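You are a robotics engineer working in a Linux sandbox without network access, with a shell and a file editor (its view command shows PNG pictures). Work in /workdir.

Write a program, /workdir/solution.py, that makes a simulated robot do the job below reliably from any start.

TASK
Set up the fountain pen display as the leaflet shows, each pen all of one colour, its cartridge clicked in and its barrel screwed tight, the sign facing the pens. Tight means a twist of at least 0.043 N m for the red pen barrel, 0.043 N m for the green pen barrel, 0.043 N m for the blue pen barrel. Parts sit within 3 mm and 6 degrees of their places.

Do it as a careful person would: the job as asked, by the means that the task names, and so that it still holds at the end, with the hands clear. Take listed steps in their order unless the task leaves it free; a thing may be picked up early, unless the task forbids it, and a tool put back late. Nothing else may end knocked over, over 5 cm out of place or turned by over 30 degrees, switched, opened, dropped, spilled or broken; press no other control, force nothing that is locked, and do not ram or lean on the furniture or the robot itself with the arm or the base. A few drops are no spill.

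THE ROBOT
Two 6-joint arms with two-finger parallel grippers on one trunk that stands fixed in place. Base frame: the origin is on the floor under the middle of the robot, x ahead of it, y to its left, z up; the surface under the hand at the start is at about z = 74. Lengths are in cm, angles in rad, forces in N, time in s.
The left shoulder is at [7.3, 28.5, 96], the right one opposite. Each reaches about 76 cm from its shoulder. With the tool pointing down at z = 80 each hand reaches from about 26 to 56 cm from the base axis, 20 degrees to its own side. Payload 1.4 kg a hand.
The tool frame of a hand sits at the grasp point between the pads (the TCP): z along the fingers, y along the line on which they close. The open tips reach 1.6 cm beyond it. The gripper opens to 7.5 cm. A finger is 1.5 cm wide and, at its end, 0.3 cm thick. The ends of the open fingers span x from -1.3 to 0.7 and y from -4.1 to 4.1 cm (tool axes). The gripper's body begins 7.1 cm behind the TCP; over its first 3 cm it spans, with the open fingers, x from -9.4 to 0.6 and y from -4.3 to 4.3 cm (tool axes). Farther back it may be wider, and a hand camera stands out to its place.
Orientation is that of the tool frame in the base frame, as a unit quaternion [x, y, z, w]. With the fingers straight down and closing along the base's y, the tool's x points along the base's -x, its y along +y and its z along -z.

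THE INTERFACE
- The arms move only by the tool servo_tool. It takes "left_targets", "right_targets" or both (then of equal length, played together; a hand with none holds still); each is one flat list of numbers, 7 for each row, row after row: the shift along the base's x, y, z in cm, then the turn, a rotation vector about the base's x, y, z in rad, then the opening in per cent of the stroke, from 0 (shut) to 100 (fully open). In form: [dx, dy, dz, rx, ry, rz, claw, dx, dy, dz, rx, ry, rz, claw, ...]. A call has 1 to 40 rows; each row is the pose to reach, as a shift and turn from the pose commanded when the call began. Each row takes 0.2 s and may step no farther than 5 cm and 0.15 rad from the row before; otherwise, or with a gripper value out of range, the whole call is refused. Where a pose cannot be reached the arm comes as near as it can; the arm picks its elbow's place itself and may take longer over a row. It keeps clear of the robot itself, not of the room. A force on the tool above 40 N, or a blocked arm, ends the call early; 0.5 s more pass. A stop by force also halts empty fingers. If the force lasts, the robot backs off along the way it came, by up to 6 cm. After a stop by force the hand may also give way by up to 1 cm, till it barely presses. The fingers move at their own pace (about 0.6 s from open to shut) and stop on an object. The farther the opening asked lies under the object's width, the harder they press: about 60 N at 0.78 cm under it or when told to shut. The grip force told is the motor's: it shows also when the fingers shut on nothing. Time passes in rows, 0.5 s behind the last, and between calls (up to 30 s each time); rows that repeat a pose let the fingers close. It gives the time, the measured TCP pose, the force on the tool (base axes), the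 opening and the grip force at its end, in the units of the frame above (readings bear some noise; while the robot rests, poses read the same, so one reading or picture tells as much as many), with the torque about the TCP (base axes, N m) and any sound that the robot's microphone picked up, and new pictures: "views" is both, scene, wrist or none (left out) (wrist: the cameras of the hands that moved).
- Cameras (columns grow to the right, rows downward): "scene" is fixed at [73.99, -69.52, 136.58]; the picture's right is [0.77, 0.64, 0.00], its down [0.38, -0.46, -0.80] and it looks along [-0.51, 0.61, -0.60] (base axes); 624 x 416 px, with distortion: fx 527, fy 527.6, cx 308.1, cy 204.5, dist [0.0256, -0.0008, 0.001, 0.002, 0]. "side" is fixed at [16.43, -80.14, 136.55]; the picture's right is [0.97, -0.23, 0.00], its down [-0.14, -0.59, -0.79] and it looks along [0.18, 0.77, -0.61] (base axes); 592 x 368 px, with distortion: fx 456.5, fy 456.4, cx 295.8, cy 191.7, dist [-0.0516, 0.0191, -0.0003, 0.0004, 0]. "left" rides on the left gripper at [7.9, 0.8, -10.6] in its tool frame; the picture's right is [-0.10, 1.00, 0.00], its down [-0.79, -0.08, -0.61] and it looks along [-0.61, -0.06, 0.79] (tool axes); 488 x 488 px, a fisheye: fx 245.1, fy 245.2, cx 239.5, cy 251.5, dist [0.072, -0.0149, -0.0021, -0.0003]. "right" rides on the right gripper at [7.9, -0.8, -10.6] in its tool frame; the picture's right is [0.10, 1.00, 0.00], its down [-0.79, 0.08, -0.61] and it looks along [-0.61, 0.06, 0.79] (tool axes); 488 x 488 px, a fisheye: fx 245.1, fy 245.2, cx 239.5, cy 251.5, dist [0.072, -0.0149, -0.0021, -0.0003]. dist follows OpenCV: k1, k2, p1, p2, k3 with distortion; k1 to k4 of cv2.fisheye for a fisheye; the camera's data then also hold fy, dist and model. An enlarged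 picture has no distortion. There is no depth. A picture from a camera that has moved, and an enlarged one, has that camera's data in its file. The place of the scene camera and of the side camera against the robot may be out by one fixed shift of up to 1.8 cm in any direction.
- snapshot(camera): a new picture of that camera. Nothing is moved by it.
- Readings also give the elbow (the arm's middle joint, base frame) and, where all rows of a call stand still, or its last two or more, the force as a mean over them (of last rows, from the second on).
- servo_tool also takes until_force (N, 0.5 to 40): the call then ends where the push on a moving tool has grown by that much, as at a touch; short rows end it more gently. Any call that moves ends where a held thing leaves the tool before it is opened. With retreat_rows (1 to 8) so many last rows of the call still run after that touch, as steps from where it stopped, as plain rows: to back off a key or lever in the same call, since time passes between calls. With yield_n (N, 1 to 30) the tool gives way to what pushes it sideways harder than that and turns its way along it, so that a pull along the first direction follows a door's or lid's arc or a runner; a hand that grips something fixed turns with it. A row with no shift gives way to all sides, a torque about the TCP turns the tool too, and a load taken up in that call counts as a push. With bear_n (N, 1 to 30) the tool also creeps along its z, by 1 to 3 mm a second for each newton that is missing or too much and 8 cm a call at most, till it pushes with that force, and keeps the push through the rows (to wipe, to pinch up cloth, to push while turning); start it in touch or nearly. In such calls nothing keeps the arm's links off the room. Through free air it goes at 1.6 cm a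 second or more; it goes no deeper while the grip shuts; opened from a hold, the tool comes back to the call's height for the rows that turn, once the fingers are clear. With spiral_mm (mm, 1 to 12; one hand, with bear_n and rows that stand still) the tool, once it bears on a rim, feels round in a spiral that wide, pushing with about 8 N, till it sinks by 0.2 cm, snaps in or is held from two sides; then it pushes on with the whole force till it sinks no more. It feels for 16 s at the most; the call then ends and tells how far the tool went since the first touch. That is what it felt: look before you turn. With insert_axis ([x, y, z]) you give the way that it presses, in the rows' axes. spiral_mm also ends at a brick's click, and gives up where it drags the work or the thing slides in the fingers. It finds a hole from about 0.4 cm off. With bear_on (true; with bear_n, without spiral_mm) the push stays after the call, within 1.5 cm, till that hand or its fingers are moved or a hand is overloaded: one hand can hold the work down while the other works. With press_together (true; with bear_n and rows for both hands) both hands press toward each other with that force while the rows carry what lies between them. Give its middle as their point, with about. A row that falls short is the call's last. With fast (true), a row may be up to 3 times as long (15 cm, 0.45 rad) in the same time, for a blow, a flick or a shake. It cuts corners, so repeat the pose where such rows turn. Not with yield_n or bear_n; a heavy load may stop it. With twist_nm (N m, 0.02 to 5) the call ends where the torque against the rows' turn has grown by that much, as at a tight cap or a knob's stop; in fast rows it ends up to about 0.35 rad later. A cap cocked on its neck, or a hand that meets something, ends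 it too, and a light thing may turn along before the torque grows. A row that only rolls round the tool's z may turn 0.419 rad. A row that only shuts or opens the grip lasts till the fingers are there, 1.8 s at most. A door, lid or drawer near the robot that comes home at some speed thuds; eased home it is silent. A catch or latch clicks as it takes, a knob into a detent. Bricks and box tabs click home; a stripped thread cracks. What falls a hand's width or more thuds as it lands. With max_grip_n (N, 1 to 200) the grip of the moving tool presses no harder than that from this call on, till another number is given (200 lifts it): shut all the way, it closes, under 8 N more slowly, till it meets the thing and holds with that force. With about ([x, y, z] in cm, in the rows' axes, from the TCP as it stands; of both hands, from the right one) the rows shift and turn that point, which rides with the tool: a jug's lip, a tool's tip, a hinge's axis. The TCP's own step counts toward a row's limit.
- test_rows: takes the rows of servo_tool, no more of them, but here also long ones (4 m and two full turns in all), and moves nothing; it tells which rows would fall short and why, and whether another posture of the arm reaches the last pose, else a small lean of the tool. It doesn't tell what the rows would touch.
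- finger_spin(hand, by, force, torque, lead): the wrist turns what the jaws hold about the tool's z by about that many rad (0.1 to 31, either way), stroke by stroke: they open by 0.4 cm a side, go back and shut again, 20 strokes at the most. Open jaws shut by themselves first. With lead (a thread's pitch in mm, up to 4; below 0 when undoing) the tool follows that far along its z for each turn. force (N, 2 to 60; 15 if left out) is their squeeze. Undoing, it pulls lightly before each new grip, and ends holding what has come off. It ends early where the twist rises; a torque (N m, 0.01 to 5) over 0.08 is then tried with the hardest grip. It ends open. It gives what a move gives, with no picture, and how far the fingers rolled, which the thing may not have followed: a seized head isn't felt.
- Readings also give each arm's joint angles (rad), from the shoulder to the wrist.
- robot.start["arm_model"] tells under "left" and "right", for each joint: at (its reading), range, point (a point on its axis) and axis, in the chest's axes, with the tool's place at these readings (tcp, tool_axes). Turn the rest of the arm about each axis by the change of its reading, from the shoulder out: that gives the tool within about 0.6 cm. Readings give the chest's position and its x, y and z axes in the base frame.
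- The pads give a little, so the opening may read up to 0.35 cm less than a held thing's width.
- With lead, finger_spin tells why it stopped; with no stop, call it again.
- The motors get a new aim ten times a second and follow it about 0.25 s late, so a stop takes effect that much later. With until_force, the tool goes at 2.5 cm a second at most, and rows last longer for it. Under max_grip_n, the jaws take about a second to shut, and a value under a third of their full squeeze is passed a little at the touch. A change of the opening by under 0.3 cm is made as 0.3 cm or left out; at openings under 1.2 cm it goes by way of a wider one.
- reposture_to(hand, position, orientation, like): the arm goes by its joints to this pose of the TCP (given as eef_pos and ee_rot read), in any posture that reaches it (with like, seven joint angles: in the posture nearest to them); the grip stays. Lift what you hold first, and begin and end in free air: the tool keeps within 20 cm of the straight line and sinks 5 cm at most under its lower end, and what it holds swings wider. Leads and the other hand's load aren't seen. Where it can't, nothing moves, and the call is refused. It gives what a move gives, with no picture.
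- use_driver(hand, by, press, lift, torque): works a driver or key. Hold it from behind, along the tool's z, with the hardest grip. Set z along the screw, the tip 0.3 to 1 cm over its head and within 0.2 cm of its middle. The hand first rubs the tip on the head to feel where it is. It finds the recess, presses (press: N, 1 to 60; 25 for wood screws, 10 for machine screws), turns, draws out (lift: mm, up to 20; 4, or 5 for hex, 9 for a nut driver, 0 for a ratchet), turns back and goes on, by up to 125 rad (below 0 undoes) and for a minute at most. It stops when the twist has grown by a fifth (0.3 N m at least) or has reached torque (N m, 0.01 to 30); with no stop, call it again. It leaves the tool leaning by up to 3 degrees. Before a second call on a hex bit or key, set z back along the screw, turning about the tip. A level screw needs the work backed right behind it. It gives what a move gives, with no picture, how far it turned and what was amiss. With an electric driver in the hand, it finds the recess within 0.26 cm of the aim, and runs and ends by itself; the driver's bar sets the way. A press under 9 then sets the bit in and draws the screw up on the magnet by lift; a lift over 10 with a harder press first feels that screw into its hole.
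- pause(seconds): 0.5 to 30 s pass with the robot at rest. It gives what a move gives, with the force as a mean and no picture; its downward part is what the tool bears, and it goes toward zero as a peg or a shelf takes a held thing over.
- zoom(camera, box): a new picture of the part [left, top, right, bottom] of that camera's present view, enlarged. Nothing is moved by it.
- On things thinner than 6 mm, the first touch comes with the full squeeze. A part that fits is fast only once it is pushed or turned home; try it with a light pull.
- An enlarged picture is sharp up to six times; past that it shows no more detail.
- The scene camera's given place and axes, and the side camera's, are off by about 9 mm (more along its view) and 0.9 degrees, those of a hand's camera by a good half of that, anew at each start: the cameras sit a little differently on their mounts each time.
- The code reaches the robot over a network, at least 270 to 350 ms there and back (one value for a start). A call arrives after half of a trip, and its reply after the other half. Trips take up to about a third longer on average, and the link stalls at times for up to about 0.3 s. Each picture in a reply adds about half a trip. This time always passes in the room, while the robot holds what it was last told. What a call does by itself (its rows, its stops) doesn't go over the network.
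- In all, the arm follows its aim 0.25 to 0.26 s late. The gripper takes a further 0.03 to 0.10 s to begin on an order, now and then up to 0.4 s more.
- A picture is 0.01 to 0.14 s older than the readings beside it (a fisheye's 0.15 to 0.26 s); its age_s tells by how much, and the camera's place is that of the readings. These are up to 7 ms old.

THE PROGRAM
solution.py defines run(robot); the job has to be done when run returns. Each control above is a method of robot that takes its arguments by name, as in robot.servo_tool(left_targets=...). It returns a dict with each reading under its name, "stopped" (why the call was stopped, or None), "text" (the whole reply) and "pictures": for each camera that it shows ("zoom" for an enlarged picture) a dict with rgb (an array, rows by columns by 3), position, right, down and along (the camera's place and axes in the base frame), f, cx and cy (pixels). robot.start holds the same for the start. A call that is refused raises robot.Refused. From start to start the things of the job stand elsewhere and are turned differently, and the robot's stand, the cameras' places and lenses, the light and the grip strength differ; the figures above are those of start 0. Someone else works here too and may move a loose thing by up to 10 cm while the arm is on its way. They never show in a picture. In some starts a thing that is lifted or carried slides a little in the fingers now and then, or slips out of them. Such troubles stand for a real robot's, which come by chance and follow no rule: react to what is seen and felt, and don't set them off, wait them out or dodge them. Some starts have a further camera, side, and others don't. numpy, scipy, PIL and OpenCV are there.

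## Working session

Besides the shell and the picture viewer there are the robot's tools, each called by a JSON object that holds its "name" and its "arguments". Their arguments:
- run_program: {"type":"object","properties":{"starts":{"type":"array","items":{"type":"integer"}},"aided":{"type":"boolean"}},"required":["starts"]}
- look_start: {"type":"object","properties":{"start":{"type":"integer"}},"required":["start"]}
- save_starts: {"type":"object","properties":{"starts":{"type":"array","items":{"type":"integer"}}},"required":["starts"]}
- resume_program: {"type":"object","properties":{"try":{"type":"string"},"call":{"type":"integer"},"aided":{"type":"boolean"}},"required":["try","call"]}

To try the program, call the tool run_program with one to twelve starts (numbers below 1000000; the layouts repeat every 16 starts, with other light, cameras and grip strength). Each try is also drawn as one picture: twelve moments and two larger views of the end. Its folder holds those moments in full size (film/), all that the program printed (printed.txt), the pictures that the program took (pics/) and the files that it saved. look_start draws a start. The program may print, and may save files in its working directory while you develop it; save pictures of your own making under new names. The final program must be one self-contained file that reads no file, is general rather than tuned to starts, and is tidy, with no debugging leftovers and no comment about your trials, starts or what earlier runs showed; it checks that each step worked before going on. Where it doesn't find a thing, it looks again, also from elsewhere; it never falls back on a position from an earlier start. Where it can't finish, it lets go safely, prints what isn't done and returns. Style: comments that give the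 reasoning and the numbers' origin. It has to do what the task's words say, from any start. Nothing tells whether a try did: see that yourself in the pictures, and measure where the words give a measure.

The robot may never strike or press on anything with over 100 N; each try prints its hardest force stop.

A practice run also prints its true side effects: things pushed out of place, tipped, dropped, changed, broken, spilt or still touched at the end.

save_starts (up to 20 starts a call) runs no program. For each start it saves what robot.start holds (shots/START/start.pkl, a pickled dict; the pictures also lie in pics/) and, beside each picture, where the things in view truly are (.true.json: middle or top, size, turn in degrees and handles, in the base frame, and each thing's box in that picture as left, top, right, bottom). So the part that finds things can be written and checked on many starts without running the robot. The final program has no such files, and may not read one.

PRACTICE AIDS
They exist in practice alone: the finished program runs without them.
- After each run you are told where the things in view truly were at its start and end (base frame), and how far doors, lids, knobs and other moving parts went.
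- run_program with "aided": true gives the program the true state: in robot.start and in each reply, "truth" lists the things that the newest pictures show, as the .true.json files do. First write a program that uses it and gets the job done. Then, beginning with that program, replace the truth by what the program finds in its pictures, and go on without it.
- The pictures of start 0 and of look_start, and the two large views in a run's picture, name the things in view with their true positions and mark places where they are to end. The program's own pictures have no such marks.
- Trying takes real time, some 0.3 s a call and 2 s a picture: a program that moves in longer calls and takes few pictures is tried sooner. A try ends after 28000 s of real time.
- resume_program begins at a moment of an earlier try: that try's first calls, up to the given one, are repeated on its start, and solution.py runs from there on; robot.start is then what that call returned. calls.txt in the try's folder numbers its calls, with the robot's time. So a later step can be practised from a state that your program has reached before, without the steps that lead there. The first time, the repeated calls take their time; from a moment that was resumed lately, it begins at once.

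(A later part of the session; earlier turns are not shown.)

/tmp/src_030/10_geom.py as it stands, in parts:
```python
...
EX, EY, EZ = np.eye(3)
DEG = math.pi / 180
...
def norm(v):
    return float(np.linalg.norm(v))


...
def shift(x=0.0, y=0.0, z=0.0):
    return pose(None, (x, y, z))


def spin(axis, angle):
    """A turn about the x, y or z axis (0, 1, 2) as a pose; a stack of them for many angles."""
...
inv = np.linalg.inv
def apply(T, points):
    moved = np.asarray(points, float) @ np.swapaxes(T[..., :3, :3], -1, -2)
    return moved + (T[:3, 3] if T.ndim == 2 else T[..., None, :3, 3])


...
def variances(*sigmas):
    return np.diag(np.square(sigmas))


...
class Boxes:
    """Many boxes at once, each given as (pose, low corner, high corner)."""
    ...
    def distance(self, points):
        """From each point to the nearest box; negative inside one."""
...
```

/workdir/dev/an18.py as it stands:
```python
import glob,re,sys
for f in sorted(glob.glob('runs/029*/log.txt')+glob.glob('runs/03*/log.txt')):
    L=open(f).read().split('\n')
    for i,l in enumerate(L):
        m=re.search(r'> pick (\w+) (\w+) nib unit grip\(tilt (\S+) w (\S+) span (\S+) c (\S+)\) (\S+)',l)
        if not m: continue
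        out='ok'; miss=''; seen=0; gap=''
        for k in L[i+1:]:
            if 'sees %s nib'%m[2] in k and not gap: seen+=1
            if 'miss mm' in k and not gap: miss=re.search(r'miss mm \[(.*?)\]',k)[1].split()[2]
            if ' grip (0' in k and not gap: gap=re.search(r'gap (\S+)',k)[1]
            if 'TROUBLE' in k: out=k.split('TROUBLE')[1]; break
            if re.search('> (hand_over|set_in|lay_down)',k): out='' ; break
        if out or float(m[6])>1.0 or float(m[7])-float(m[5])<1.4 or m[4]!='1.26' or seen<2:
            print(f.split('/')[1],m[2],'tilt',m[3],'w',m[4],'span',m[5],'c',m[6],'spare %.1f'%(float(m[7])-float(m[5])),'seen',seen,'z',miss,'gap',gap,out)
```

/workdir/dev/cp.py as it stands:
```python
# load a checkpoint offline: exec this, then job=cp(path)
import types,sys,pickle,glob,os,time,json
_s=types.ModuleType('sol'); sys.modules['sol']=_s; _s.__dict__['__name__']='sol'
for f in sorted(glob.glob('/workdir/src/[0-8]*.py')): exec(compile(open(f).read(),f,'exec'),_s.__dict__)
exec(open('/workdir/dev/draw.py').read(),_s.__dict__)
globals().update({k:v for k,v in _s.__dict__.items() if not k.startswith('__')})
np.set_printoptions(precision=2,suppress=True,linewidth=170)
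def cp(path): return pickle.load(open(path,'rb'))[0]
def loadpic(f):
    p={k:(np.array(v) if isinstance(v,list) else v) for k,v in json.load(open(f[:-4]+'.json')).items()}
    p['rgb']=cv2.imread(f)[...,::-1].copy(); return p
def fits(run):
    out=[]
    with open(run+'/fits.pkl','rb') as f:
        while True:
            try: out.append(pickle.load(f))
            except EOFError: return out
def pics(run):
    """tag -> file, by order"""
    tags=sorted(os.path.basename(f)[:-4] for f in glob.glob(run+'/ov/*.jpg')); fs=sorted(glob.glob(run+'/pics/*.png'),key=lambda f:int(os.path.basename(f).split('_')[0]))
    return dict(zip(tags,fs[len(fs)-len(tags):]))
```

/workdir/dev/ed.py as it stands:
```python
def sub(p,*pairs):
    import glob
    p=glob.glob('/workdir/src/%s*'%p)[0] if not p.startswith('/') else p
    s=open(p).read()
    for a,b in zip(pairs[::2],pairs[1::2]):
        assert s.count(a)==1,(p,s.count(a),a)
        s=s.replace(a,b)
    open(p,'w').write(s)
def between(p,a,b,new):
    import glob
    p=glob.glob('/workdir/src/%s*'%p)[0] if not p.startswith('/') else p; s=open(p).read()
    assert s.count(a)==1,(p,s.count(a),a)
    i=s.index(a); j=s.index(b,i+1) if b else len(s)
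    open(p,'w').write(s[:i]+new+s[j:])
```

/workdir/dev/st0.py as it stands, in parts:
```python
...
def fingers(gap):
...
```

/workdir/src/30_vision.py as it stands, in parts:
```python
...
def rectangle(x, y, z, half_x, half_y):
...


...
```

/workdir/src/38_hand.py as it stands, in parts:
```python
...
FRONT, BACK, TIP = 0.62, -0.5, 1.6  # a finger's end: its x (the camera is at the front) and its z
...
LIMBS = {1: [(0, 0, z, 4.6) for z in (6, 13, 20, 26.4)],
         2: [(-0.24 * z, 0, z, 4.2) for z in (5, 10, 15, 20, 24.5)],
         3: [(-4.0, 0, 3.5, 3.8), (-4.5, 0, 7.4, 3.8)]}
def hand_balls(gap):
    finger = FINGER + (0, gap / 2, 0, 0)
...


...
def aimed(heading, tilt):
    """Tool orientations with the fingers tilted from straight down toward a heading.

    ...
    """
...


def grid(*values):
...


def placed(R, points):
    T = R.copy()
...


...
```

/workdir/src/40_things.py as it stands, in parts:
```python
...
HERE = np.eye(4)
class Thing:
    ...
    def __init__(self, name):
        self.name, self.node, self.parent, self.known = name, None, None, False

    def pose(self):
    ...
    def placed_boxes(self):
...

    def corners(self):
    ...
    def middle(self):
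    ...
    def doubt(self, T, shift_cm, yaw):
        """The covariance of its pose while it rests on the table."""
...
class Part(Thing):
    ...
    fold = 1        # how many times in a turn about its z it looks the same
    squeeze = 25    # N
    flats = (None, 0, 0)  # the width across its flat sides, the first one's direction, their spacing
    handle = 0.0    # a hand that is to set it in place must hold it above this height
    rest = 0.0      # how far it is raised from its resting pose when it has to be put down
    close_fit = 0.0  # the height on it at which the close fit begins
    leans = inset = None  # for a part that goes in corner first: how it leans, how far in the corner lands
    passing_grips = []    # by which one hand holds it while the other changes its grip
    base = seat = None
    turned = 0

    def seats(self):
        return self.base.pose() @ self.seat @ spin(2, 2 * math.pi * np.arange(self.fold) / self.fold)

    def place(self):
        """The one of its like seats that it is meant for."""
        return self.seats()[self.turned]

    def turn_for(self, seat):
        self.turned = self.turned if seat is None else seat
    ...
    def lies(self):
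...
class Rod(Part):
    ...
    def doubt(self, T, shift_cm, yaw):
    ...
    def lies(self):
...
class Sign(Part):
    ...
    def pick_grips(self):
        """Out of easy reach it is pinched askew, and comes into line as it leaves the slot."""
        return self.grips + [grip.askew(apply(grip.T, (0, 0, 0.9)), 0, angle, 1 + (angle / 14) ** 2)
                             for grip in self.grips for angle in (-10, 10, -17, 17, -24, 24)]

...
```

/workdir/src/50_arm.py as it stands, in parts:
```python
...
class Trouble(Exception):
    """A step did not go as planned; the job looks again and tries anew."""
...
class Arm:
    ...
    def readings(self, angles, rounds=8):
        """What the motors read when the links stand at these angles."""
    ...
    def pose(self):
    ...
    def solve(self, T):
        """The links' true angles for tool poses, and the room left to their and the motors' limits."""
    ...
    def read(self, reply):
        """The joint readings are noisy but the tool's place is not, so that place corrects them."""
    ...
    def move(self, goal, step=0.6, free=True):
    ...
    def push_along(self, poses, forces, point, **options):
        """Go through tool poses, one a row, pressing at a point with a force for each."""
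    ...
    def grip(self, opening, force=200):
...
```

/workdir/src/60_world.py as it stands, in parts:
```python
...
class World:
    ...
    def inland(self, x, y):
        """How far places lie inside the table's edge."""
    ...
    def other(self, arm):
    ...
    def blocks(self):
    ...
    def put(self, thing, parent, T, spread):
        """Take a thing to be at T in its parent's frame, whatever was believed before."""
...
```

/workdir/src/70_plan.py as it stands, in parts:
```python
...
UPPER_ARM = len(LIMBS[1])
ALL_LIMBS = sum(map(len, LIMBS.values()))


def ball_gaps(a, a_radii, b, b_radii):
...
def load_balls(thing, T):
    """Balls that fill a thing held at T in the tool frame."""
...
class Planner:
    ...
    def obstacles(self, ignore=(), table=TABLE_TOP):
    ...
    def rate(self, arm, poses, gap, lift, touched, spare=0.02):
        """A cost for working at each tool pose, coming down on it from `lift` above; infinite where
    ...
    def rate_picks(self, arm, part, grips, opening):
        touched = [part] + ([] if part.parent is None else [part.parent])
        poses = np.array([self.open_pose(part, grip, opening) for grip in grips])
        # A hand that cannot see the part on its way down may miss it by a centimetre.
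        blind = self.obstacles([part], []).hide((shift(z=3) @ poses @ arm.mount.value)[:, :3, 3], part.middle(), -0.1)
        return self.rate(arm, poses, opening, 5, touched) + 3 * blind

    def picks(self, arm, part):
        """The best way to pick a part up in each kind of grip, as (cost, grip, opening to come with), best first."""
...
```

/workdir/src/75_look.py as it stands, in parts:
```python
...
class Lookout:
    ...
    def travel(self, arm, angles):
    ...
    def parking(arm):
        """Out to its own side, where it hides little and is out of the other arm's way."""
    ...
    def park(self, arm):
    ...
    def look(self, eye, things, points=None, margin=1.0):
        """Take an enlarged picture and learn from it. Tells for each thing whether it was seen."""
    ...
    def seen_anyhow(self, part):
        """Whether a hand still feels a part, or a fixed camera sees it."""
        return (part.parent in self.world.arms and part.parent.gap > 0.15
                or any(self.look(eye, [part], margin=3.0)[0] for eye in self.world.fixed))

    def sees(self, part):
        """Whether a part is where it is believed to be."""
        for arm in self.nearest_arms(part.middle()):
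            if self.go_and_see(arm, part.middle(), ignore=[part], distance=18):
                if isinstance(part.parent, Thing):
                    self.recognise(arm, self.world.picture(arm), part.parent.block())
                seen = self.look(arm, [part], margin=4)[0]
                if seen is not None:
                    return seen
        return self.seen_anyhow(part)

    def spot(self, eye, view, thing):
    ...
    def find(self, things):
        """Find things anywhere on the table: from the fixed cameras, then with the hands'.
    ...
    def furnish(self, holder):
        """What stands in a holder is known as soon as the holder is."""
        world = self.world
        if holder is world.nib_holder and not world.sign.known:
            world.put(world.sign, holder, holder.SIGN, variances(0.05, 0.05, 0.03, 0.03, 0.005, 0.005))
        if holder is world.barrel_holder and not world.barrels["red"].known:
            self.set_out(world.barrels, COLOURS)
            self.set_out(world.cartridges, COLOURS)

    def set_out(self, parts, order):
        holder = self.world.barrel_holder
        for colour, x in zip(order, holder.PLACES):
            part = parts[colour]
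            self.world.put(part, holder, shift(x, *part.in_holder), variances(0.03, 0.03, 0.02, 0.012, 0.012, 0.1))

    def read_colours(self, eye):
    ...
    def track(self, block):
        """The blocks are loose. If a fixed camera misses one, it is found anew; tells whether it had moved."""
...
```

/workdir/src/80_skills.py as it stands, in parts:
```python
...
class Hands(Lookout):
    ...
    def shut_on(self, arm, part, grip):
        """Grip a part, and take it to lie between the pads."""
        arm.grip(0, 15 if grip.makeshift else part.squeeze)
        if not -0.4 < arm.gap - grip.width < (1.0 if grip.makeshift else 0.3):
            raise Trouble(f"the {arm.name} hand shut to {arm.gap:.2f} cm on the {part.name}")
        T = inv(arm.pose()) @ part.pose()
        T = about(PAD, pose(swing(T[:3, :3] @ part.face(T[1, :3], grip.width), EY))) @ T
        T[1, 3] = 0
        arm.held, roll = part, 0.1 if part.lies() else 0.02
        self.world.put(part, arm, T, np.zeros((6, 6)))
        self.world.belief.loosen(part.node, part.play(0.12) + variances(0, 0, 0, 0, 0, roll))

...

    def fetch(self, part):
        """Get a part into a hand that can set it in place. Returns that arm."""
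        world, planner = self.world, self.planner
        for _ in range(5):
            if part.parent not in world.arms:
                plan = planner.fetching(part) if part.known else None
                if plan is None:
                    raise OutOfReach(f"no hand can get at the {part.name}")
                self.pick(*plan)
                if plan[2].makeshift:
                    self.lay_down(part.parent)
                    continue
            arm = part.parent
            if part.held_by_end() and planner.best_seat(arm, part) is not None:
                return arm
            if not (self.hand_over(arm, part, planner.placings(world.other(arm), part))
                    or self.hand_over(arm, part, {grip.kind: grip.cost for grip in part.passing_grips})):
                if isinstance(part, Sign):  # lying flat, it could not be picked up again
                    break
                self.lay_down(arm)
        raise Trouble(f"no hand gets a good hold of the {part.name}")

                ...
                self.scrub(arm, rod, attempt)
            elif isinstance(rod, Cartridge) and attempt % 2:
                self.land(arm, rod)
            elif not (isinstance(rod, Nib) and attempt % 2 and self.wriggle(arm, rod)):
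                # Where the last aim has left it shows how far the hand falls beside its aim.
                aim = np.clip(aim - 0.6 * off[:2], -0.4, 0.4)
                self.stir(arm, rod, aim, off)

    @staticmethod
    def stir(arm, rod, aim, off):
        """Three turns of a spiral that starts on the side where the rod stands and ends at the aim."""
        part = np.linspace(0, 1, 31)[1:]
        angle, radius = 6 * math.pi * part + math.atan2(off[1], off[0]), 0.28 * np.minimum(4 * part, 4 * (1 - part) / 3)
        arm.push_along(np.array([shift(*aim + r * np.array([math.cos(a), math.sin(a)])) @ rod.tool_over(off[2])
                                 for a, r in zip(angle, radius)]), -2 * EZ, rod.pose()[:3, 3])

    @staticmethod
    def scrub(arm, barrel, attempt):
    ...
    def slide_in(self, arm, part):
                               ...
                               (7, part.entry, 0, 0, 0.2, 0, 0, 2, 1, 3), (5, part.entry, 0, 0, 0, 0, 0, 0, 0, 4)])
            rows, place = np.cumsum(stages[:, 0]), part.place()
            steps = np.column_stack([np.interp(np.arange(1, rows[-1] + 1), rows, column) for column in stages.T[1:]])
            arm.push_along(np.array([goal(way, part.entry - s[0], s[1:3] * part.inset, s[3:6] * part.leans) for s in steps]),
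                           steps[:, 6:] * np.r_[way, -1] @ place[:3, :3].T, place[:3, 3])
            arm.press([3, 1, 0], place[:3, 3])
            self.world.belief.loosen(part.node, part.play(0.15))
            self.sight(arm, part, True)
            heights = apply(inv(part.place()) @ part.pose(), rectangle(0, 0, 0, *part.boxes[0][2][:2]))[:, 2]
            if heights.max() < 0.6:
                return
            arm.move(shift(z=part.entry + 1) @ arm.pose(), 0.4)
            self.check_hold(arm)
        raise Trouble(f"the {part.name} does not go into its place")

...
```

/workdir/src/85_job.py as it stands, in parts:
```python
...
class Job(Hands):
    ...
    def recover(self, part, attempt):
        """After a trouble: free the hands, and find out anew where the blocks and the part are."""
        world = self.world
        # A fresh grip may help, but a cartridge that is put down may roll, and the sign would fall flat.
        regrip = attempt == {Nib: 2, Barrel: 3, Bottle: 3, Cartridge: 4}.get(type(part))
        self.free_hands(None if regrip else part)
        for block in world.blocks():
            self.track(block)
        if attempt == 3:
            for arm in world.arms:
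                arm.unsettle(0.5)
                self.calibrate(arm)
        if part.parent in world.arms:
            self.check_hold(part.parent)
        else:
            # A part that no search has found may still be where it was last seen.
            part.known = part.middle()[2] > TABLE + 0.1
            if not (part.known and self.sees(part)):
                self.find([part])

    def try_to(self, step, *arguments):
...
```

```bash
cd /workdir && python dev/an18.py | tail -70; cat src/10_geom.py | sed -n 1,150p
```

```text
029_start33 blue tilt -65 w 1.26 span 2.17 c 2.9 spare 1.5 seen 0 z 10.1 gap 1.17 
029_start34 green tilt 102 w 1.11 span 2.00 c 2.3 spare 1.5 seen 0 z 8.1 gap 0.00  the left hand shut to 0.00 cm on the green nib unit
029_start34 green tilt 90 w 1.11 span 2.00 c 2.3 spare 1.5 seen 0 z 19.2 gap   something is in the way of the left hand
029_start34 green tilt 90 w 1.11 span 2.00 c 2.3 spare 1.5 seen 0 z 19. gap   something is in the way of the left hand
029_start34 green tilt 90 w 1.11 span 2.00 c 2.3 spare 1.5 seen 0 z 19.8 gap   something is in the way of the left hand
029_start34 green tilt 90 w 1.11 span 2.62 c 5.2 spare 1.5 seen 0 z 11.8 gap 0.00  the left hand shut to 0.00 cm on the green nib unit
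029_start34 green tilt -78 w 1.26 span 2.17 c 1.5 spare 1.5 seen 2 z 5.4 gap 1.46 
029_start34 blue tilt 90 w 1.11 span 1.11 c 0.5 spare 1.5 seen 2 z 6.6 gap 1.00 
029_start34 green tilt -65 w 1.26 span 1.26 c 0.4 spare 1.5 seen 0 z 2.9 gap   the green nib unit is not where it was
029_start35 red tilt 78 w 1.11 span 1.11 c 0.6 spare 1.5 seen 2 z 5.5 gap 1.04 
029_start38 blue tilt -90 w 0.70 span 0.70 c 2.0 spare 0.9 seen 3 z 5.4 gap 0.59 
029_start39 blue tilt 102 w 1.11 span 1.11 c 0.6 spare 1.5 seen 3 z 6.3 gap 1.00 
029_start41 green tilt 115 w 1.26 span 1.26 c 0.4 spare 1.5 seen 0 z 7.1 gap 1.34 
029_start44 red tilt -65 w 1.26 span 1.26 c 2.4 spare 1.5 seen 2 z 7.1 gap 1.16 
029_start44 green tilt -78 w 0.70 span 2.09 c 4.9 spare 1.5 seen 2 z 8.3 gap 0.62 
029_start47 blue tilt -90 w 1.26 span 1.26 c 0.0 spare 1.5 seen 0 z 2.4 gap   the blue nib unit is not where it was
030_start101 red tilt 102 w 1.26 span 1.26 c 0.6 spare 0.9 seen 2 z 5.1 gap 1.29 
030_start102 blue tilt -90 w 0.70 span 0.70 c 2.0 spare 0.5 seen 5 z 4.6 gap 0.61 
030_start103 blue tilt 102 w 1.11 span 1.11 c 0.1 spare 1.5 seen 3 z 2.6 gap 1.00 
030_start105 green tilt 115 w 1.26 span 1.26 c 0.9 spare 1.5 seen 0 z 8.1 gap 1.27 
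030_start107 red tilt -55 w 1.26 span 2.82 c 4.0 spare 1.5 seen 3 z 8.1 gap 1.15 
030_start107 green tilt -90 w 1.26 span 2.17 c 3.4 spare 1.5 seen 2 z 10. gap 1.15 
030_start109 blue tilt 90 w 1.11 span 1.11 c 0.0 spare 1.5 seen 2 z 3.3 gap 1.01 
030_start109 red tilt 90 w 1.11 span 1.11 c 0.0 spare 1.5 seen 5 z 4.9 gap 1.00 
030_start111 blue tilt -90 w 1.26 span 1.26 c 0.0 spare 1.5 seen 0 z 3.1 gap   the blue nib unit is not where it was
030_start96 green tilt 125 w 1.26 span 1.68 c 1.7 spare 1.5 seen 3 z 6.2 gap 1.15 
030_start98 green tilt 102 w 1.11 span 2.00 c 2.3 spare 1.5 seen 0 z 9.4 gap 0.00  the left hand shut to 0.00 cm on the green nib unit
030_start98 green tilt 90 w 1.11 span 2.62 c 5.2 spare 1.5 seen 0 z 12.6 gap 0.00  the left hand shut to 0.00 cm on the green nib unit
030_start98 green tilt -78 w 1.26 span 2.82 c 2.9 spare 1.5 seen 0 z 6.3 gap 1.32 
030_start98 blue tilt 90 w 1.11 span 1.11 c 0.5 spare 1.5 seen 2 z 5.7 gap 1.00 
031_start112 green tilt 125 w 1.26 span 1.68 c 3.1 spare 1.5 seen 3 z 8.9 gap 1.13 
031_start113 blue tilt -65 w 1.26 span 2.17 c 2.9 spare 1.5 seen 0 z 10.5 gap 1.41 
031_start114 red tilt -65 w 1.26 span 1.26 c 0.4 spare 1.5 seen 0 z 0.7 gap   the red nib unit is not where it was
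031_start114 green tilt 102 w 1.11 span 2.00 c 2.3 spare 1.5 seen 0 z 7.8 gap 0.00  the left hand shut to 0.00 cm on the green nib unit
031_start114 blue tilt 90 w 1.11 span 1.11 c 0.5 spare 1.5 seen 2 z 6.4 gap 1.01 
031_start115 red tilt 78 w 1.11 span 1.52 c 0.5 spare 1.5 seen 5 z 5.1 gap 1.02 
031_start118 blue tilt -90 w 0.70 span 0.70 c 2.0 spare 0.5 seen 3 z 5.1 gap 0.59 
031_start118 green tilt -90 w 1.26 span 1.26 c 0.0 spare 1.5 seen 2 z 4.2 gap   the left arm cannot reach along its way
031_start119 blue tilt 90 w 1.11 span 1.11 c 0.5 spare 1.5 seen 2 z 8.1 gap 1.03 
031_start120 green tilt 102 w 1.26 span 1.26 c 0.1 spare 1.5 seen 0 z 3.8 gap   the green nib unit is not where it was
031_start124 red tilt -65 w 1.26 span 1.26 c 2.4 spare 1.5 seen 3 z 7.4 gap 1.14 
031_start124 green tilt -78 w 0.70 span 2.09 c 4.9 spare 1.5 seen 1 z 3.9 gap   seen from near, the green nib unit needs another grip
031_start124 green tilt -78 w 0.70 span 2.09 c 4.9 spare 1.5 seen 2 z 0.6 gap   the green nib unit is not where it was
031_start124 green tilt -78 w 0.70 span 2.09 c 4.9 spare 1.5 seen 3 z 1.7 gap 0.61 
031_start124 green tilt -90 w 1.26 span 1.26 c 0.0 spare 1.5 seen 2 z 14.5 gap 0.00  the left hand shut to 0.00 cm on the green nib unit
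031_start125 blue tilt 90 w 1.11 span 1.11 c 0.0 spare 1.5 seen 2 z 2.5 gap 1.03 
031_start125 red tilt -102 w 1.26 span 1.68 c 0.5 spare 1.5 seen 2 z 4.6 gap 0.00  the left hand shut to 0.00 cm on the red nib unit
031_start125 red tilt 90 w 1.11 span 1.11 c 0.0 spare 1.5 seen 3 z 4. gap 1.01 
031_start126 blue tilt 115 w 1.11 span 2.62 c 5.6 spare 1.5 seen 0 z 10.8 gap 0.00  the left hand shut to 0.00 cm on the blue nib unit
031_start126 green tilt -55 w 1.26 span 1.68 c 1.7 spare 1.5 seen 0 z 1.2 gap   the green nib unit is not where it was
031_start126 green tilt -55 w 1.26 span 1.26 c 1.3 spare 1.5 seen 2 z 6.9 gap 1.28 
031_start126 blue tilt -102 w 0.70 span 1.10 c 4.0 spare 1.5 seen 2 z 11. gap 0.61 
031_start127 blue tilt -90 w 1.26 span 1.26 c 0.0 spare 1.5 seen 0 z 3.1 gap   the blue nib unit is not where it was
import itertools
import math
import re

import cv2
import numpy as np
from scipy.sparse.csgraph import dijkstra
from scipy.spatial.transform import Rotation

# ----------------------------------------------------------------------------------------------
# Geometry. Lengths in cm; a pose is a 4 x 4 matrix that maps a thing's own frame into another.
# ----------------------------------------------------------------------------------------------

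EX, EY, EZ = np.eye(3)
DEG = math.pi / 180


def unit(v):
    v = np.asarray(v, float)
    return v / np.maximum(np.linalg.norm(v, axis=-1, keepdims=True), 1e-12)


def norm(v):
    return float(np.linalg.norm(v))


def wrap(angle, period=2 * math.pi):
    return (angle + period / 2) % period - period / 2


def rot(v):
    return cv2.Rodrigues(np.asarray(v, float))[0]


def rotvec(R):
    half = 0.5 * np.array([R[2, 1] - R[1, 2], R[0, 2] - R[2, 0], R[1, 0] - R[0, 1]])
    sine, cosine = norm(half), (R[0, 0] + R[1, 1] + R[2, 2] - 1) / 2
    if cosine < -0.9:
        return Rotation.from_matrix(R[:3, :3]).as_rotvec()
    return half * (math.atan2(sine, cosine) / sine if sine > 1e-9 else 1.0)


def pose(R=None, p=(0, 0, 0)):
    T = np.eye(4)
    if R is not None:
        T[:3, :3] = R
    T[:3, 3] = p
    return T


def shift(x=0.0, y=0.0, z=0.0):
    return pose(None, (x, y, z))


def spin(axis, angle):
    """A turn about the x, y or z axis (0, 1, 2) as a pose; a stack of them for many angles."""
    T = np.zeros(np.shape(angle) + (4, 4))
    i, j = (axis + 1) % 3, (axis + 2) % 3
    T[..., axis, axis] = T[..., 3, 3] = 1
    T[..., i, i] = T[..., j, j] = np.cos(angle)
    T[..., j, i] = np.sin(angle)
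    T[..., i, j] = -T[..., j, i]
    return T


def upright(x, y, z, yaw):
    return shift(x, y, z) @ spin(2, yaw)


def about(point, T):
    """The turn T, made about a point."""
    return shift(*point) @ T @ shift(*np.negative(point))


inv = np.linalg.inv


def apply(T, points):
    moved = np.asarray(points, float) @ np.swapaxes(T[..., :3, :3], -1, -2)
    return moved + (T[:3, 3] if T.ndim == 2 else T[..., None, :3, 3])


def yaw_of(T):
    return math.atan2(T[1, 0], T[0, 0])


def lean_of(T):
    """Angle between a pose's z and the vertical."""
    return math.acos(np.clip(T[2, 2], -1, 1))


def swing(a, b):
    """The shortest rotation that takes direction a to direction b."""
    axis = np.cross(a, b)
    return rot(unit(axis) * math.atan2(norm(axis), np.dot(a, b)))


def nudge(T, step):
    """T shifted by step[:3] and turned by step[3:], both along its own axes."""
    return T @ pose(rot(step[3:]), step[:3])


def gap_between(A, B):
    """The step that nudges pose A onto pose B."""
    D = inv(A) @ B
    return np.r_[D[:3, 3], rotvec(D)]


def box_corners(low, high):
    return np.array(list(itertools.product(*zip(low, high))), float)


def variances(*sigmas):
    return np.diag(np.square(sigmas))


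def carried(T, spread):
    """The covariance of a frame's step, as a step of a thing that is fixed at T in that frame."""
    back = T[:3, :3].T
    carry = np.kron(np.eye(2), back)
    carry[:3, 3:] = back @ np.cross(T[:3, 3], np.eye(3))
    return carry @ spread @ carry.T


class Boxes:
    """Many boxes at once, each given as (pose, low corner, high corner)."""

    def __init__(self, boxes):
        self.into = inv(np.array([T @ shift(*np.add(low, high) / 2) for T, low, high in boxes]))
        self.half = np.array([np.subtract(high, low) / 2 for _, low, high in boxes])

    def distance(self, points):
        """From each point to the nearest box; negative inside one."""
        flat = points.reshape(-1, 3).astype(np.float32)
        best = np.full(len(flat), np.inf, np.float32)
        for into, half in zip(self.into.astype(np.float32), self.half.astype(np.float32)):
            x, y, z = np.abs(into[:3, :3] @ flat.T + into[:3, 3:]) - half[:, None]
            outside = np.sqrt(np.maximum(x, 0) ** 2 + np.maximum(y, 0) ** 2 + np.maximum(z, 0) ** 2)
            best = np.minimum(best, np.where(outside > 0, outside, np.maximum(np.maximum(x, y), z)))
        return best.reshape(points.shape[:-1])

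    def hide(self, points, eye, margin):
        """Which points cannot be seen from the eye for a box in the way."""
        a = apply(self.into, points)
        way = apply(self.into, eye[None]) - a
        way[np.abs(way) < 1e-9] = 1e-9
        size = (self.half + margin)[:, None]
        near, far = (-size - a) / way, (size - a) / way
        enter, leave = np.minimum(near, far).max(axis=2), np.maximum(near, far).min(axis=2)
        return ((enter < leave) & (leave > 0) & (enter < 1)).any(axis=0)
```

View /workdir/runs/031_start114/film/00_0s.png

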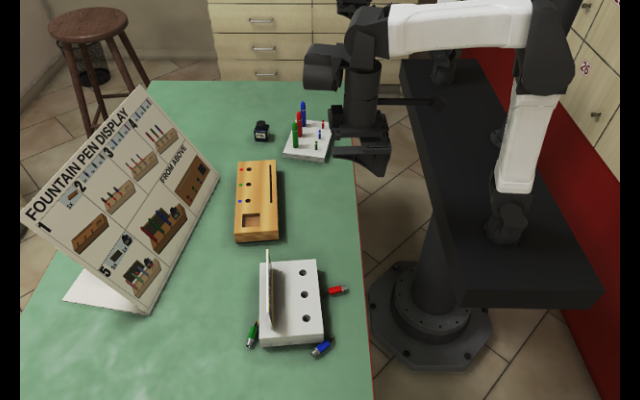

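```bash
cd /workdir && cat runs/03[01]*/log.txt | grep TROUBLE | sed -E 's/^ *[0-9]+ +[0-9]+ +//; s/(red|green|blue|left|right) //g; s/[0-9.]+ cm/N cm/' | sort | uniq -c | sort -rn; grep -B9 "rests on the cartridge" runs/031*/log.txt | grep "rows at\|TROUBLE\|sees.*barrel" | cut -c1-190 | head -50
```

```text
     13 TROUBLE no hand gets a good hold of the sign
      9 TROUBLE the hand shut to N cm on the nib unit
      9 TROUBLE the barrel rests on the cartridge
      6 TROUBLE the nib unit is not where it was
      6 TROUBLE no hand can get at the nib unit
      6 TROUBLE cannot find the sign
      4 TROUBLE the arm cannot reach along its way
      4 TROUBLE no hand can get at the sign
      3 TROUBLE the stand is not where it was
      3 TROUBLE the hand does not get to where it aims
      3 TROUBLE the barrel is not where it was
      3 TROUBLE the barrel does not go into its place
      3 TROUBLE cannot find the barrel
      2 TROUBLE the sign does not sit right
      2 TROUBLE the cartridge does not go into its place
      2 TROUBLE the barrel does not sit right
      2 TROUBLE something is in the way of the hand
      1 TROUBLE the hand shut to N cm on the sign
      1 TROUBLE the hand shut to N cm on the cartridge
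      1 TROUBLE the hand cannot set the bottle in place
      1 TROUBLE the cartridge does not sit right
      1 TROUBLE the bottle is not where it was
      1 TROUBLE the barrel is not between the fingers
      1 TROUBLE the arm did not get there: stopped in row 7 (hand): the held thing the tool; the commanded pose is now the measuone
      1 TROUBLE the arm did not get there: stopped in row 2 (hand): the held thing the tool; the commanded pose is now the measuone
      1 TROUBLE the arm did not get there: stopped in row 2 (hand): the arm was blocked; the commanded pose is now the measuone
      1 TROUBLE the arm did not get there: stopped in row 13 (hand): the held thing the tool; the commanded pose is now the measuone
      1 TROUBLE seen from near, the nib unit needs another grip
runs/031_start113/log.txt- 542  994         scene sees green barrel 0.85/59 su 1.1 d [0.1 0.1 0. ] r [-0.  0. -0.]
runs/031_start113/log.txt- 543  994         side sees green barrel 1.00/48 su 1.3 d [-0.1  0.1 -0. ] r [ 0.  0. -0.]
runs/031_start113/log.txt- 544  998        right 5 rows at [52.  -0.1 89.4] miss mm [1.5 1.  5.5] q [  1  -3 -14   7   5   6]
runs/031_start113/log.txt: 544  998   TROUBLE the green barrel rests on the cartridge
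runs/031_start113/log.txt- 571 1025         scene sees green barrel 0.86/56 su 3.0 d [ 1.6 -2.5  0.5] r [ 1.1 -0.6  0. ]
runs/031_start113/log.txt- 572 1025         side sees green barrel 0.97/41 su 1.3 d [-0.  -0.1 -0. ] r [-0.   0.1  0. ]
runs/031_start113/log.txt- 573 1030        right 7 rows at [51.9  0.2 89.5] miss mm [1.1 0.6 6.3] q [  2 -17  11 -12   7   0]
runs/031_start113/log.txt: 573 1030   TROUBLE the green barrel rests on the cartridge
runs/031_start119/log.txt- 605 1145         scene sees green barrel 1.00/37 su 1.0 d [ 0.1 -0.  -0. ] r [ 0.  -0.1  0. ]
runs/031_start119/log.txt- 606 1145         side sees green barrel 0.96/38 su 0.9 d [-0. -0.  0.] r [-0. -0. -0.]
runs/031_start119/log.txt- 607 1149        right 4 rows at [60.3  3.6 89.3] miss mm [2.  2.3 7.8] q [  0  -4 -14   4  -5  -1]
runs/031_start119/log.txt: 607 1149   TROUBLE the green barrel rests on the cartridge
runs/031_start119/log.txt- 756 1510         scene sees blue barrel 1.00/38 su 1.8 d [-0. -0.  0.] r [-0.   0.1 -0. ]
runs/031_start119/log.txt- 757 1510         side sees blue barrel 0.94/44 su 1.5 d [-0.1  0.   0. ] r [ 0.  0. -0.]
runs/031_start119/log.txt- 758 1514        right 5 rows at [55.   3.1 89.8] miss mm [5.  4.2 8.7] q [  1   1 -25  -4   0   1]
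runs/031_start119/log.txt: 758 1514   TROUBLE the blue barrel rests on the cartridge
runs/031_start120/log.txt- 678 1315         scene sees red barrel 0.94/37 su 0.6 d [ 0. -0. -0.] r [-0. -0. -0.]
runs/031_start120/log.txt- 679 1315         side sees red barrel 0.98/33 su 1.1 d [-0. -0. -0.] r [ 0.  0. -0.]
runs/031_start120/log.txt- 680 1319        right 5 rows at [53.4  8.4 89.3] miss mm [0.2 1.6 7.2] q [  2  -5 -17  17   1   2]
runs/031_start120/log.txt: 680 1319   TROUBLE the red barrel rests on the cartridge
runs/031_start127/log.txt- 531  953         scene sees green barrel 0.82/75 su 1.1 d [ 0.  -0.2  0. ] r [-0.   0.1 -0. ]
runs/031_start127/log.txt- 532  953         side sees green barrel 0.92/53 su 1.3 d [ 0.1 -0.   0.1] r [ 0.1 -0.1  0. ]
runs/031_start127/log.txt- 533  957        right 6 rows at [45.8 -5.9 89.7] miss mm [3.6 3.1 8.1] q [  3 -15  -2 -13   5   3]
runs/031_start127/log.txt: 533  957   TROUBLE the green barrel rests on the cartridge
```

```bash
cd /workdir && cp -r src dev/src_031 && cat > dev/e40.py <<'EOF'
exec(open('/workdir/dev/ed.py').read())
# a
sub('40','''for grip in self.grips for angle in (-10, 10, -17, 17, -24, 24)]''','''for grip in self.grips for angle in (-10, 10, -17, 17, -24, 24, -30, 30, -36, 36)]''',
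'''        self.name, self.node, self.parent, self.known = name, None, None, False
''','''        self.name, self.node, self.parent, self.known, self.shoved = name, None, None, False, False
''',
'''    base = seat = None
    turned = 0
''','''    base = seat = None
    home = None           # the holder that it stood in at first, and its pose there
    turned = 0
''')
sub('80','''        if not -0.4 < arm.gap - grip.width < (1.0 if grip.makeshift else 0.3):
''','''        # Held askew by its slot, the sign keeps the fingers apart till it is lifted.
        spare = 1.0 if grip.makeshift else max(0.3, grip.span - 0.1) if isinstance(part, Sign) else 0.3
        if not -0.4 < arm.gap - grip.width < spare:
''')
# b
sub('80','''            heights = apply(inv(part.place()) @ part.pose(), rectangle(0, 0, 0, *part.boxes[0][2][:2]))[:, 2]
            if heights.max() < 0.6:
                return
            arm.move(shift(z=part.entry + 1) @ arm.pose(), 0.4)
''','''            foot = rectangle(0, 0, 0, *part.boxes[0][2][:2])
            misses = apply(inv(part.place()) @ part.pose(), foot) - foot
            if np.linalg.norm(misses, axis=1).max() < 0.6:
                return
            arm.move(shift(z=part.entry + 1 - min(misses[:, 2].min(), 0)) @ arm.pose(), 0.4)
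''')
# d
sub('75','''        """Whether a hand still feels a part, or a fixed camera sees it."""
        return (part.parent in self.world.arms and part.parent.gap > 0.15
                or any(self.look(eye, [part], margin=3.0)[0] for eye in self.world.fixed))
''','''        """Whether a hand still feels a part, or a fixed camera sees it and none misses it."""
        if part.parent in self.world.arms and part.parent.gap > 0.15:
            return True
        seen = [self.look(eye, [part], margin=3.0)[0] for eye in self.world.fixed]
        return True in seen and False not in seen
''','''                if seen is not None:
                    return seen
        return self.seen_anyhow(part)
''','''                if seen:
                    return True
                if seen is False:
                    break
        return self.seen_anyhow(part)

    def stands(self, part):
        """Whether a part that was taken from a holder stands in its seat after all, or still in the holder."""
        world, last = self.world, (part.parent, part.node.value)
        if part.home is None:
            return False
        for parent, T in ((part.base, part.seat), part.home):
            world.put(part, parent, T, variances(0.04, 0.04, 0.3, 0.02, 0.02, 0.03))
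            if self.sees(part):
                return True
        world.put(part, *last, variances(1, 1, 1, 0.2, 0.2, 0.2))
        return False
''',
'''            world.put(world.sign, holder, holder.SIGN, variances(0.05, 0.05, 0.03, 0.03, 0.005, 0.005))
''','''            world.sign.home = holder, holder.SIGN
            world.put(world.sign, *world.sign.home, variances(0.05, 0.05, 0.03, 0.03, 0.005, 0.005))
''',
'''            self.world.put(part, holder, shift(x, *part.in_holder), variances(0.03, 0.03, 0.02, 0.012, 0.012, 0.1))
''','''            part.home = holder, shift(x, *part.in_holder)
            self.world.put(part, *part.home, variances(0.03, 0.03, 0.02, 0.012, 0.012, 0.1))
''')
sub('85','''            if not (part.known and self.sees(part)):
                self.find([part])
''','''            if not (part.known and self.sees(part) or self.stands(part)):
                self.find([part])
''')
# f
sub('70','''        # A hand that cannot see the part on its way down may miss it by a centimetre.
''','''        # A hand that cannot see the part on its way down may miss it by a centimetre, which is
        # too much for a makeshift grip.
''','''        return self.rate(arm, poses, opening, 5, touched) + 3 * blind
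''','''        return self.rate(arm, poses, opening, 5, touched) + blind * np.where([grip.makeshift for grip in grips], 9, 3)
''','''    @staticmethod
    def open_pose(''','''    def hardship(self, part):
        """The cost of the best way to get a firm hold of a part."""
        return min([cost + 5 * grip.makeshift for arm in self.world.arms for cost, grip, _ in self.picks(arm, part)],
                   default=np.inf)

    def shoving(self, part):
        """How to push a block aside that makes a part hard to get at, if that helps enough:
        (arm, block, the tool's pose before it, direction, how far the tool goes), or None."""
        plans, now = [], self.hardship(part)
        for block, side in itertools.product(self.world.blocks(), range(4)):
            if now < 7 or block.shoved or Boxes(block.placed_boxes()).distance(part.corners()).min() > 6:
                continue
            rest, (_, low, high) = block.node.value, block.boxes[0]
            way = (rest @ spin(2, side * math.pi / 2))[:3, 0]
            balls = load_balls(block, shift(*SHOVE * way) @ rest)
            around = self.obstacles([part] + [thing for thing in self.world.things if thing.block() is block], [])
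            if (around.distance(balls[:, :3]) - balls[:, 3]).min() < -0.1 or self.world.inland(*balls[:, :2].T).min() == 0:
                continue
            # The shut fingertips come down before the middle of its side, at half its height.
            tip = rest[:3, 3] - (high[side % 2] + 1.5) * way + low[2] / 2 * EZ
            poses = placed(aimed(*grid(np.arange(24) * 15 * DEG, np.arange(0, 51, 10) * DEG)), tip) @ shift(z=-TIP)
            hand = hand_balls(0)
            gaps = (Boxes(block.placed_boxes()).distance(apply(poses, hand[:, :3])) - hand[:, 3]).min(axis=1)
            costs = [self.rate(arm, poses, 0, 6, [None]) + 4 * (1.4 - gaps) for arm in self.world.arms]
            block.node.value = shift(*SHOVE * way) @ rest
            then = self.hardship(part) if np.isfinite(costs).any() else np.inf
            block.node.value = shift(*(SHOVE + 1.5) * way) @ rest
            for arm, cost in zip(self.world.arms, costs):
                cost += self.rate(arm, shift(*(SHOVE + 1.5) * way) @ poses, 0, 6, [None])
                k = cost.argmin()
                if np.isfinite(cost[k]) and then < now - 3:
                    plans.append((then + cost[k] / 3, arm, block, poses[k], way, gaps[k] + SHOVE))
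            block.node.value = rest
        return min(plans, key=lambda plan: plan[0])[1:] if plans else None

    @staticmethod
    def open_pose(''','''ALL_LIMBS = sum(map(len, LIMBS.values()))
''','''ALL_LIMBS = sum(map(len, LIMBS.values()))
SHOVE = 3.2  # cm by which a block may be pushed aside, once: well short of the 5 cm that it may end out of place
''')
sub('80','''    def fetch(self, part):
''','''    def shove(self, arm, block, start, way, length):
        """Push a block aside with the shut fingers. The arm is soft, so it pushes harder as it lags."""
        def goal(distance, height=0.0):
            return shift(*distance * way + height * EZ) @ block.pose() @ before

        before, force, gone = inv(block.pose()) @ start, 0.0, 0.0
        self.park(self.world.other(arm))
        arm.opening = 0.3
        self.travel(arm, arm.solve(goal(0, 6))[0])
        if self.look(arm, [block])[0] is False and self.track(block):
            raise Trouble(f"the {block.name} is not where it was")
        arm.move(goal(0), 0.5)
        block.shoved = True
        while gone < length - 0.25 and force < 15:
            aim = min(gone + 0.9, length)
            arm.push_along(np.array([goal(distance) for distance in np.linspace(gone, aim, 5)[1:]]), force * way,
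                           apply(arm.pose(), TIP * EZ))
            gone = (arm.pose() - goal(0))[:3, 3] @ way
            force = max(force + 1.2 * (aim - gone) + 0.1, 0)
        arm.move(goal(gone - 1.5), 0.4, free=False)
        arm.move(goal(gone - 1.5, 6), 0.5)
        self.world.put(block, None, shift(*max(gone - length + SHOVE, 0) * way) @ block.pose(), block.doubt(HERE, 0.6, 0.08))
        self.park(arm)
        self.track(block)

    def fetch(self, part):
''','''            if part.parent not in world.arms:
                plan = planner''','''            if part.parent not in world.arms:
                plan = planner.shoving(part) if part.known and part.lies() else None
                if plan is not None:
                    self.shove(*plan)
                plan = planner''')
EOF
python dev/e40.py && cat > dev/t20.py <<'EOF'
exec(open('/workdir/dev/cp.py').read())
for f in sys.argv[1:]:
    job=cp(f); w=job.world; pl=job.planner
    for th in w.things: th.shoved=False
    for a in w.arms: a.q=a.readings(job.parking(a))
    for n in w.nibs.values():
        if n.known and n.lies():
            t=time.time(); h=pl.hardship(n); t1=time.time()-t; p=pl.shoving(n)
            s=''
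            if p:
                arm,block,T,way,L=p; r=block.node.value; block.node.value=shift(*SHOVE*way)@r; h2=pl.hardship(n); block.node.value=r
                s='%s %s way %s L %.1f z-axis %s x %s then %.1f'%(arm.name,block.name,way,L,T[:3,2],T[:3,0],h2)
            print(f[5:],n.name,n.middle().round(1),'hard %.1f'%h,'(%.1f %.1f s)'%(t1,time.time()-t),s,flush=True)
EOF
(python dev/t20.py runs/031_start{114,126,124,118,113,112}/cp_0.pkl runs/031_start114/cp_{1,2}.pkl > dev/o1.txt 2>&1 &
python dev/t20.py runs/030_start{96,101,102,103,104,105,107,109,111,106}/cp_0.pkl runs/031_start{115,116}/cp_0.pkl > dev/o2.txt 2>&1 ; wait); sleep 5; cat dev/o1.txt dev/o2.txt
```

```text
031_start114/cp_0.pkl red nib unit [38.9 36.3 74.7] hard 0.6 (1.2 2.5 s) 
031_start114/cp_0.pkl green nib unit [55.4 46.5 74.8] hard 12.3 (1.5 7.4 s) left nib holder way [ 0.1 -1.  -0. ] L 4.3 z-axis [ 0.54 -0.54 -0.64] x [-0.45  0.45 -0.77] then 2.4
031_start114/cp_0.pkl blue nib unit [42.  48.8 74.8] hard 5.7 (1.5 2.9 s) 
031_start126/cp_0.pkl red nib unit [42.4 21.6 74.7] hard 0.1 (1.1 2.2 s) 
031_start126/cp_0.pkl green nib unit [62.3 31.  74.8] hard 1.0 (1.3 2.6 s) 
031_start126/cp_0.pkl blue nib unit [64.9 25.4 74.7] hard inf (1.4 6.8 s) left nib holder way [-0.38 -0.93 -0.  ] L 4.3 z-axis [ 0.2  -0.74 -0.64] x [-0.17  0.62 -0.77] then 1.1
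031_start124/cp_0.pkl red nib unit [64.2 -4.6 74.7] hard 2.8 (1.3 2.6 s) 
031_start124/cp_0.pkl green nib unit [53.1 18.8 74.7] hard 11.6 (1.6 9.4 s) left nib holder way [-0.96  0.28  0.  ] L 3.7 z-axis [ 0.17 -0.04 -0.98] x [-0.95  0.25 -0.17] then 0.0
031_start124/cp_0.pkl blue nib unit [52.3 34.9 74.8] hard 0.0 (1.1 2.2 s) 
031_start118/cp_0.pkl red nib unit [44.4 16.1 74.7] hard 0.0 (1.1 2.1 s) 
031_start118/cp_0.pkl green nib unit [48.7 33.3 74.7] hard 0.0 (1.0 2.1 s) 
031_start118/cp_0.pkl blue nib unit [54.7 20.2 74.7] hard 10.7 (1.5 8.4 s) left nib holder way [0.95 0.3  0.  ] L 4.2 z-axis [ 0.62  0.17 -0.77] x [-0.74 -0.2  -0.64] then 0.1
031_start113/cp_0.pkl red nib unit [51.5 34.8 74.7] hard 0.4 (1.2 2.3 s) 
031_start113/cp_0.pkl green nib unit [42.5 18.  74.7] hard 0.0 (1.1 2.3 s) 
031_start113/cp_0.pkl blue nib unit [63.8 15.8 74.7] hard 7.4 (1.3 6.6 s) 
031_start112/cp_0.pkl red nib unit [27.1 27.1 74.7] hard 0.5 (1.5 2.9 s) 
031_start112/cp_0.pkl green nib unit [20.  -1.9 74.7] hard 3.4 (2.3 4.6 s) 
031_start112/cp_0.pkl blue nib unit [49.4 26.4 74.8] hard 0.0 (1.4 2.7 s) 
031_start114/cp_1.pkl green nib unit [55.2 45.9 74.8] hard inf (1.4 7.1 s) left nib holder way [ 0.1 -1.  -0. ] L 4.3 z-axis [ 0.54 -0.54 -0.64] x [-0.45  0.45 -0.77] then 5.6
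031_start114/cp_1.pkl blue nib unit [42.3 49.1 74.8] hard 5.7 (1.4 2.7 s) 
031_start114/cp_2.pkl green nib unit [55.1 46.  74.8] hard inf (1.4 8.8 s) left nib holder way [ 0.1 -1.  -0. ] L 4.3 z-axis [ 0.54 -0.54 -0.64] x [-0.45  0.45 -0.77] then 5.6
030_start96/cp_0.pkl red nib unit [27.6 27.2 74.7] hard 0.2 (1.5 2.9 s) 
030_start96/cp_0.pkl green nib unit [20.5 -1.8 74.7] hard 3.1 (2.3 4.5 s) 
030_start96/cp_0.pkl blue nib unit [49.9 26.7 74.8] hard 0.0 (1.4 2.7 s) 
030_start101/cp_0.pkl red nib unit [45.3 19.8 74.8] hard 3.9 (1.6 3.2 s) 
030_start101/cp_0.pkl green nib unit [31.9 28.4 74.8] hard 0.0 (1.2 2.5 s) 
030_start101/cp_0.pkl blue nib unit [38.8 13.7 74.8] hard 0.0 (1.2 2.3 s) 
030_start102/cp_0.pkl red nib unit [43.3 15.5 74.7] hard 0.0 (1.1 2.2 s) 
030_start102/cp_0.pkl green nib unit [48.1 32.9 74.7] hard 0.0 (1.1 2.2 s) 
030_start102/cp_0.pkl blue nib unit [53.5 19.9 74.8] hard 10.9 (1.6 8.9 s) left nib holder way [0.95 0.31 0.  ] L 4.2 z-axis [ 0.62  0.17 -0.77] x [-0.74 -0.2  -0.64] then 0.1
030_start103/cp_0.pkl red nib unit [50.2 29.3 74.7] hard 0.1 (1.2 2.3 s) 
030_start103/cp_0.pkl green nib unit [49.7 -9.6 74.7] hard 0.0 (1.4 2.7 s) 
030_start103/cp_0.pkl blue nib unit [54.7 32.2 74.8] hard 1.2 (1.2 2.5 s) 
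030_start104/cp_0.pkl red nib unit [62.3 24.  74.7] hard 1.1 (1.2 2.3 s) 
030_start104/cp_0.pkl green nib unit [35.3 13.8 74.8] hard 0.0 (1.1 2.1 s) 
030_start104/cp_0.pkl blue nib unit [43.8 10.9 74.8] hard 0.0 (1.1 2.2 s) 
030_start105/cp_0.pkl red nib unit [26.1 -5.8 74.7] hard 0.4 (1.6 3.1 s) 
030_start105/cp_0.pkl green nib unit [62.4 27.4 74.7] hard 4.9 (1.3 2.5 s) 
030_start105/cp_0.pkl blue nib unit [35.  19.5 74.7] hard 0.0 (1.0 1.9 s) 
030_start107/cp_0.pkl red nib unit [64.5  5.2 74.7] hard 5.1 (1.3 2.6 s) 
030_start107/cp_0.pkl green nib unit [62.8 20.5 74.7] hard 4.7 (1.3 2.6 s) 
030_start107/cp_0.pkl blue nib unit [43.1 27.9 74.7] hard 0.0 (1.1 2.1 s) 
030_start109/cp_0.pkl red nib unit [45.  31.3 74.8] hard 4.4 (1.5 3.1 s) 
030_start109/cp_0.pkl green nib unit [58.8 13.9 74.8] hard 0.9 (1.3 2.6 s) 
030_start109/cp_0.pkl blue nib unit [31.5 28.7 74.7] hard 2.7 (1.6 3.2 s) 
030_start111/cp_0.pkl red nib unit [37.8 33.  74.7] hard 0.8 (1.3 2.7 s) 
030_start111/cp_0.pkl green nib unit [41.7  7.3 74.8] hard 0.0 (1.2 2.4 s) 
030_start111/cp_0.pkl blue nib unit [34.3 32.8 74.7] hard 2.5 (1.3 2.6 s) 
030_start106/cp_0.pkl red nib unit [58.4 23.3 74.7] hard 1.7 (1.4 2.7 s) 
030_start106/cp_0.pkl green nib unit [37.1 10.7 74.7] hard 0.0 (1.1 2.2 s) 
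030_start106/cp_0.pkl blue nib unit [42.2 20.9 74.7] hard 0.6 (1.3 2.7 s) 
031_start115/cp_0.pkl red nib unit [54.7  6.1 74.7] hard 2.2 (1.5 3.0 s) 
031_start115/cp_0.pkl green nib unit [38.8 -9.5 74.8] hard 0.5 (1.4 2.7 s) 
031_start115/cp_0.pkl blue nib unit [45.4 20.  74.8] hard 0.4 (1.7 3.3 s) 
031_start116/cp_0.pkl red nib unit [45.7 16.6 74.8] hard 0.1 (1.5 3.1 s) 
031_start116/cp_0.pkl green nib unit [40.5 -1.5 74.7] hard 0.0 (1.0 2.1 s) 
031_start116/cp_0.pkl blue nib unit [58.1 22.2 74.7] hard 0.2 (1.1 2.1 s) 
```

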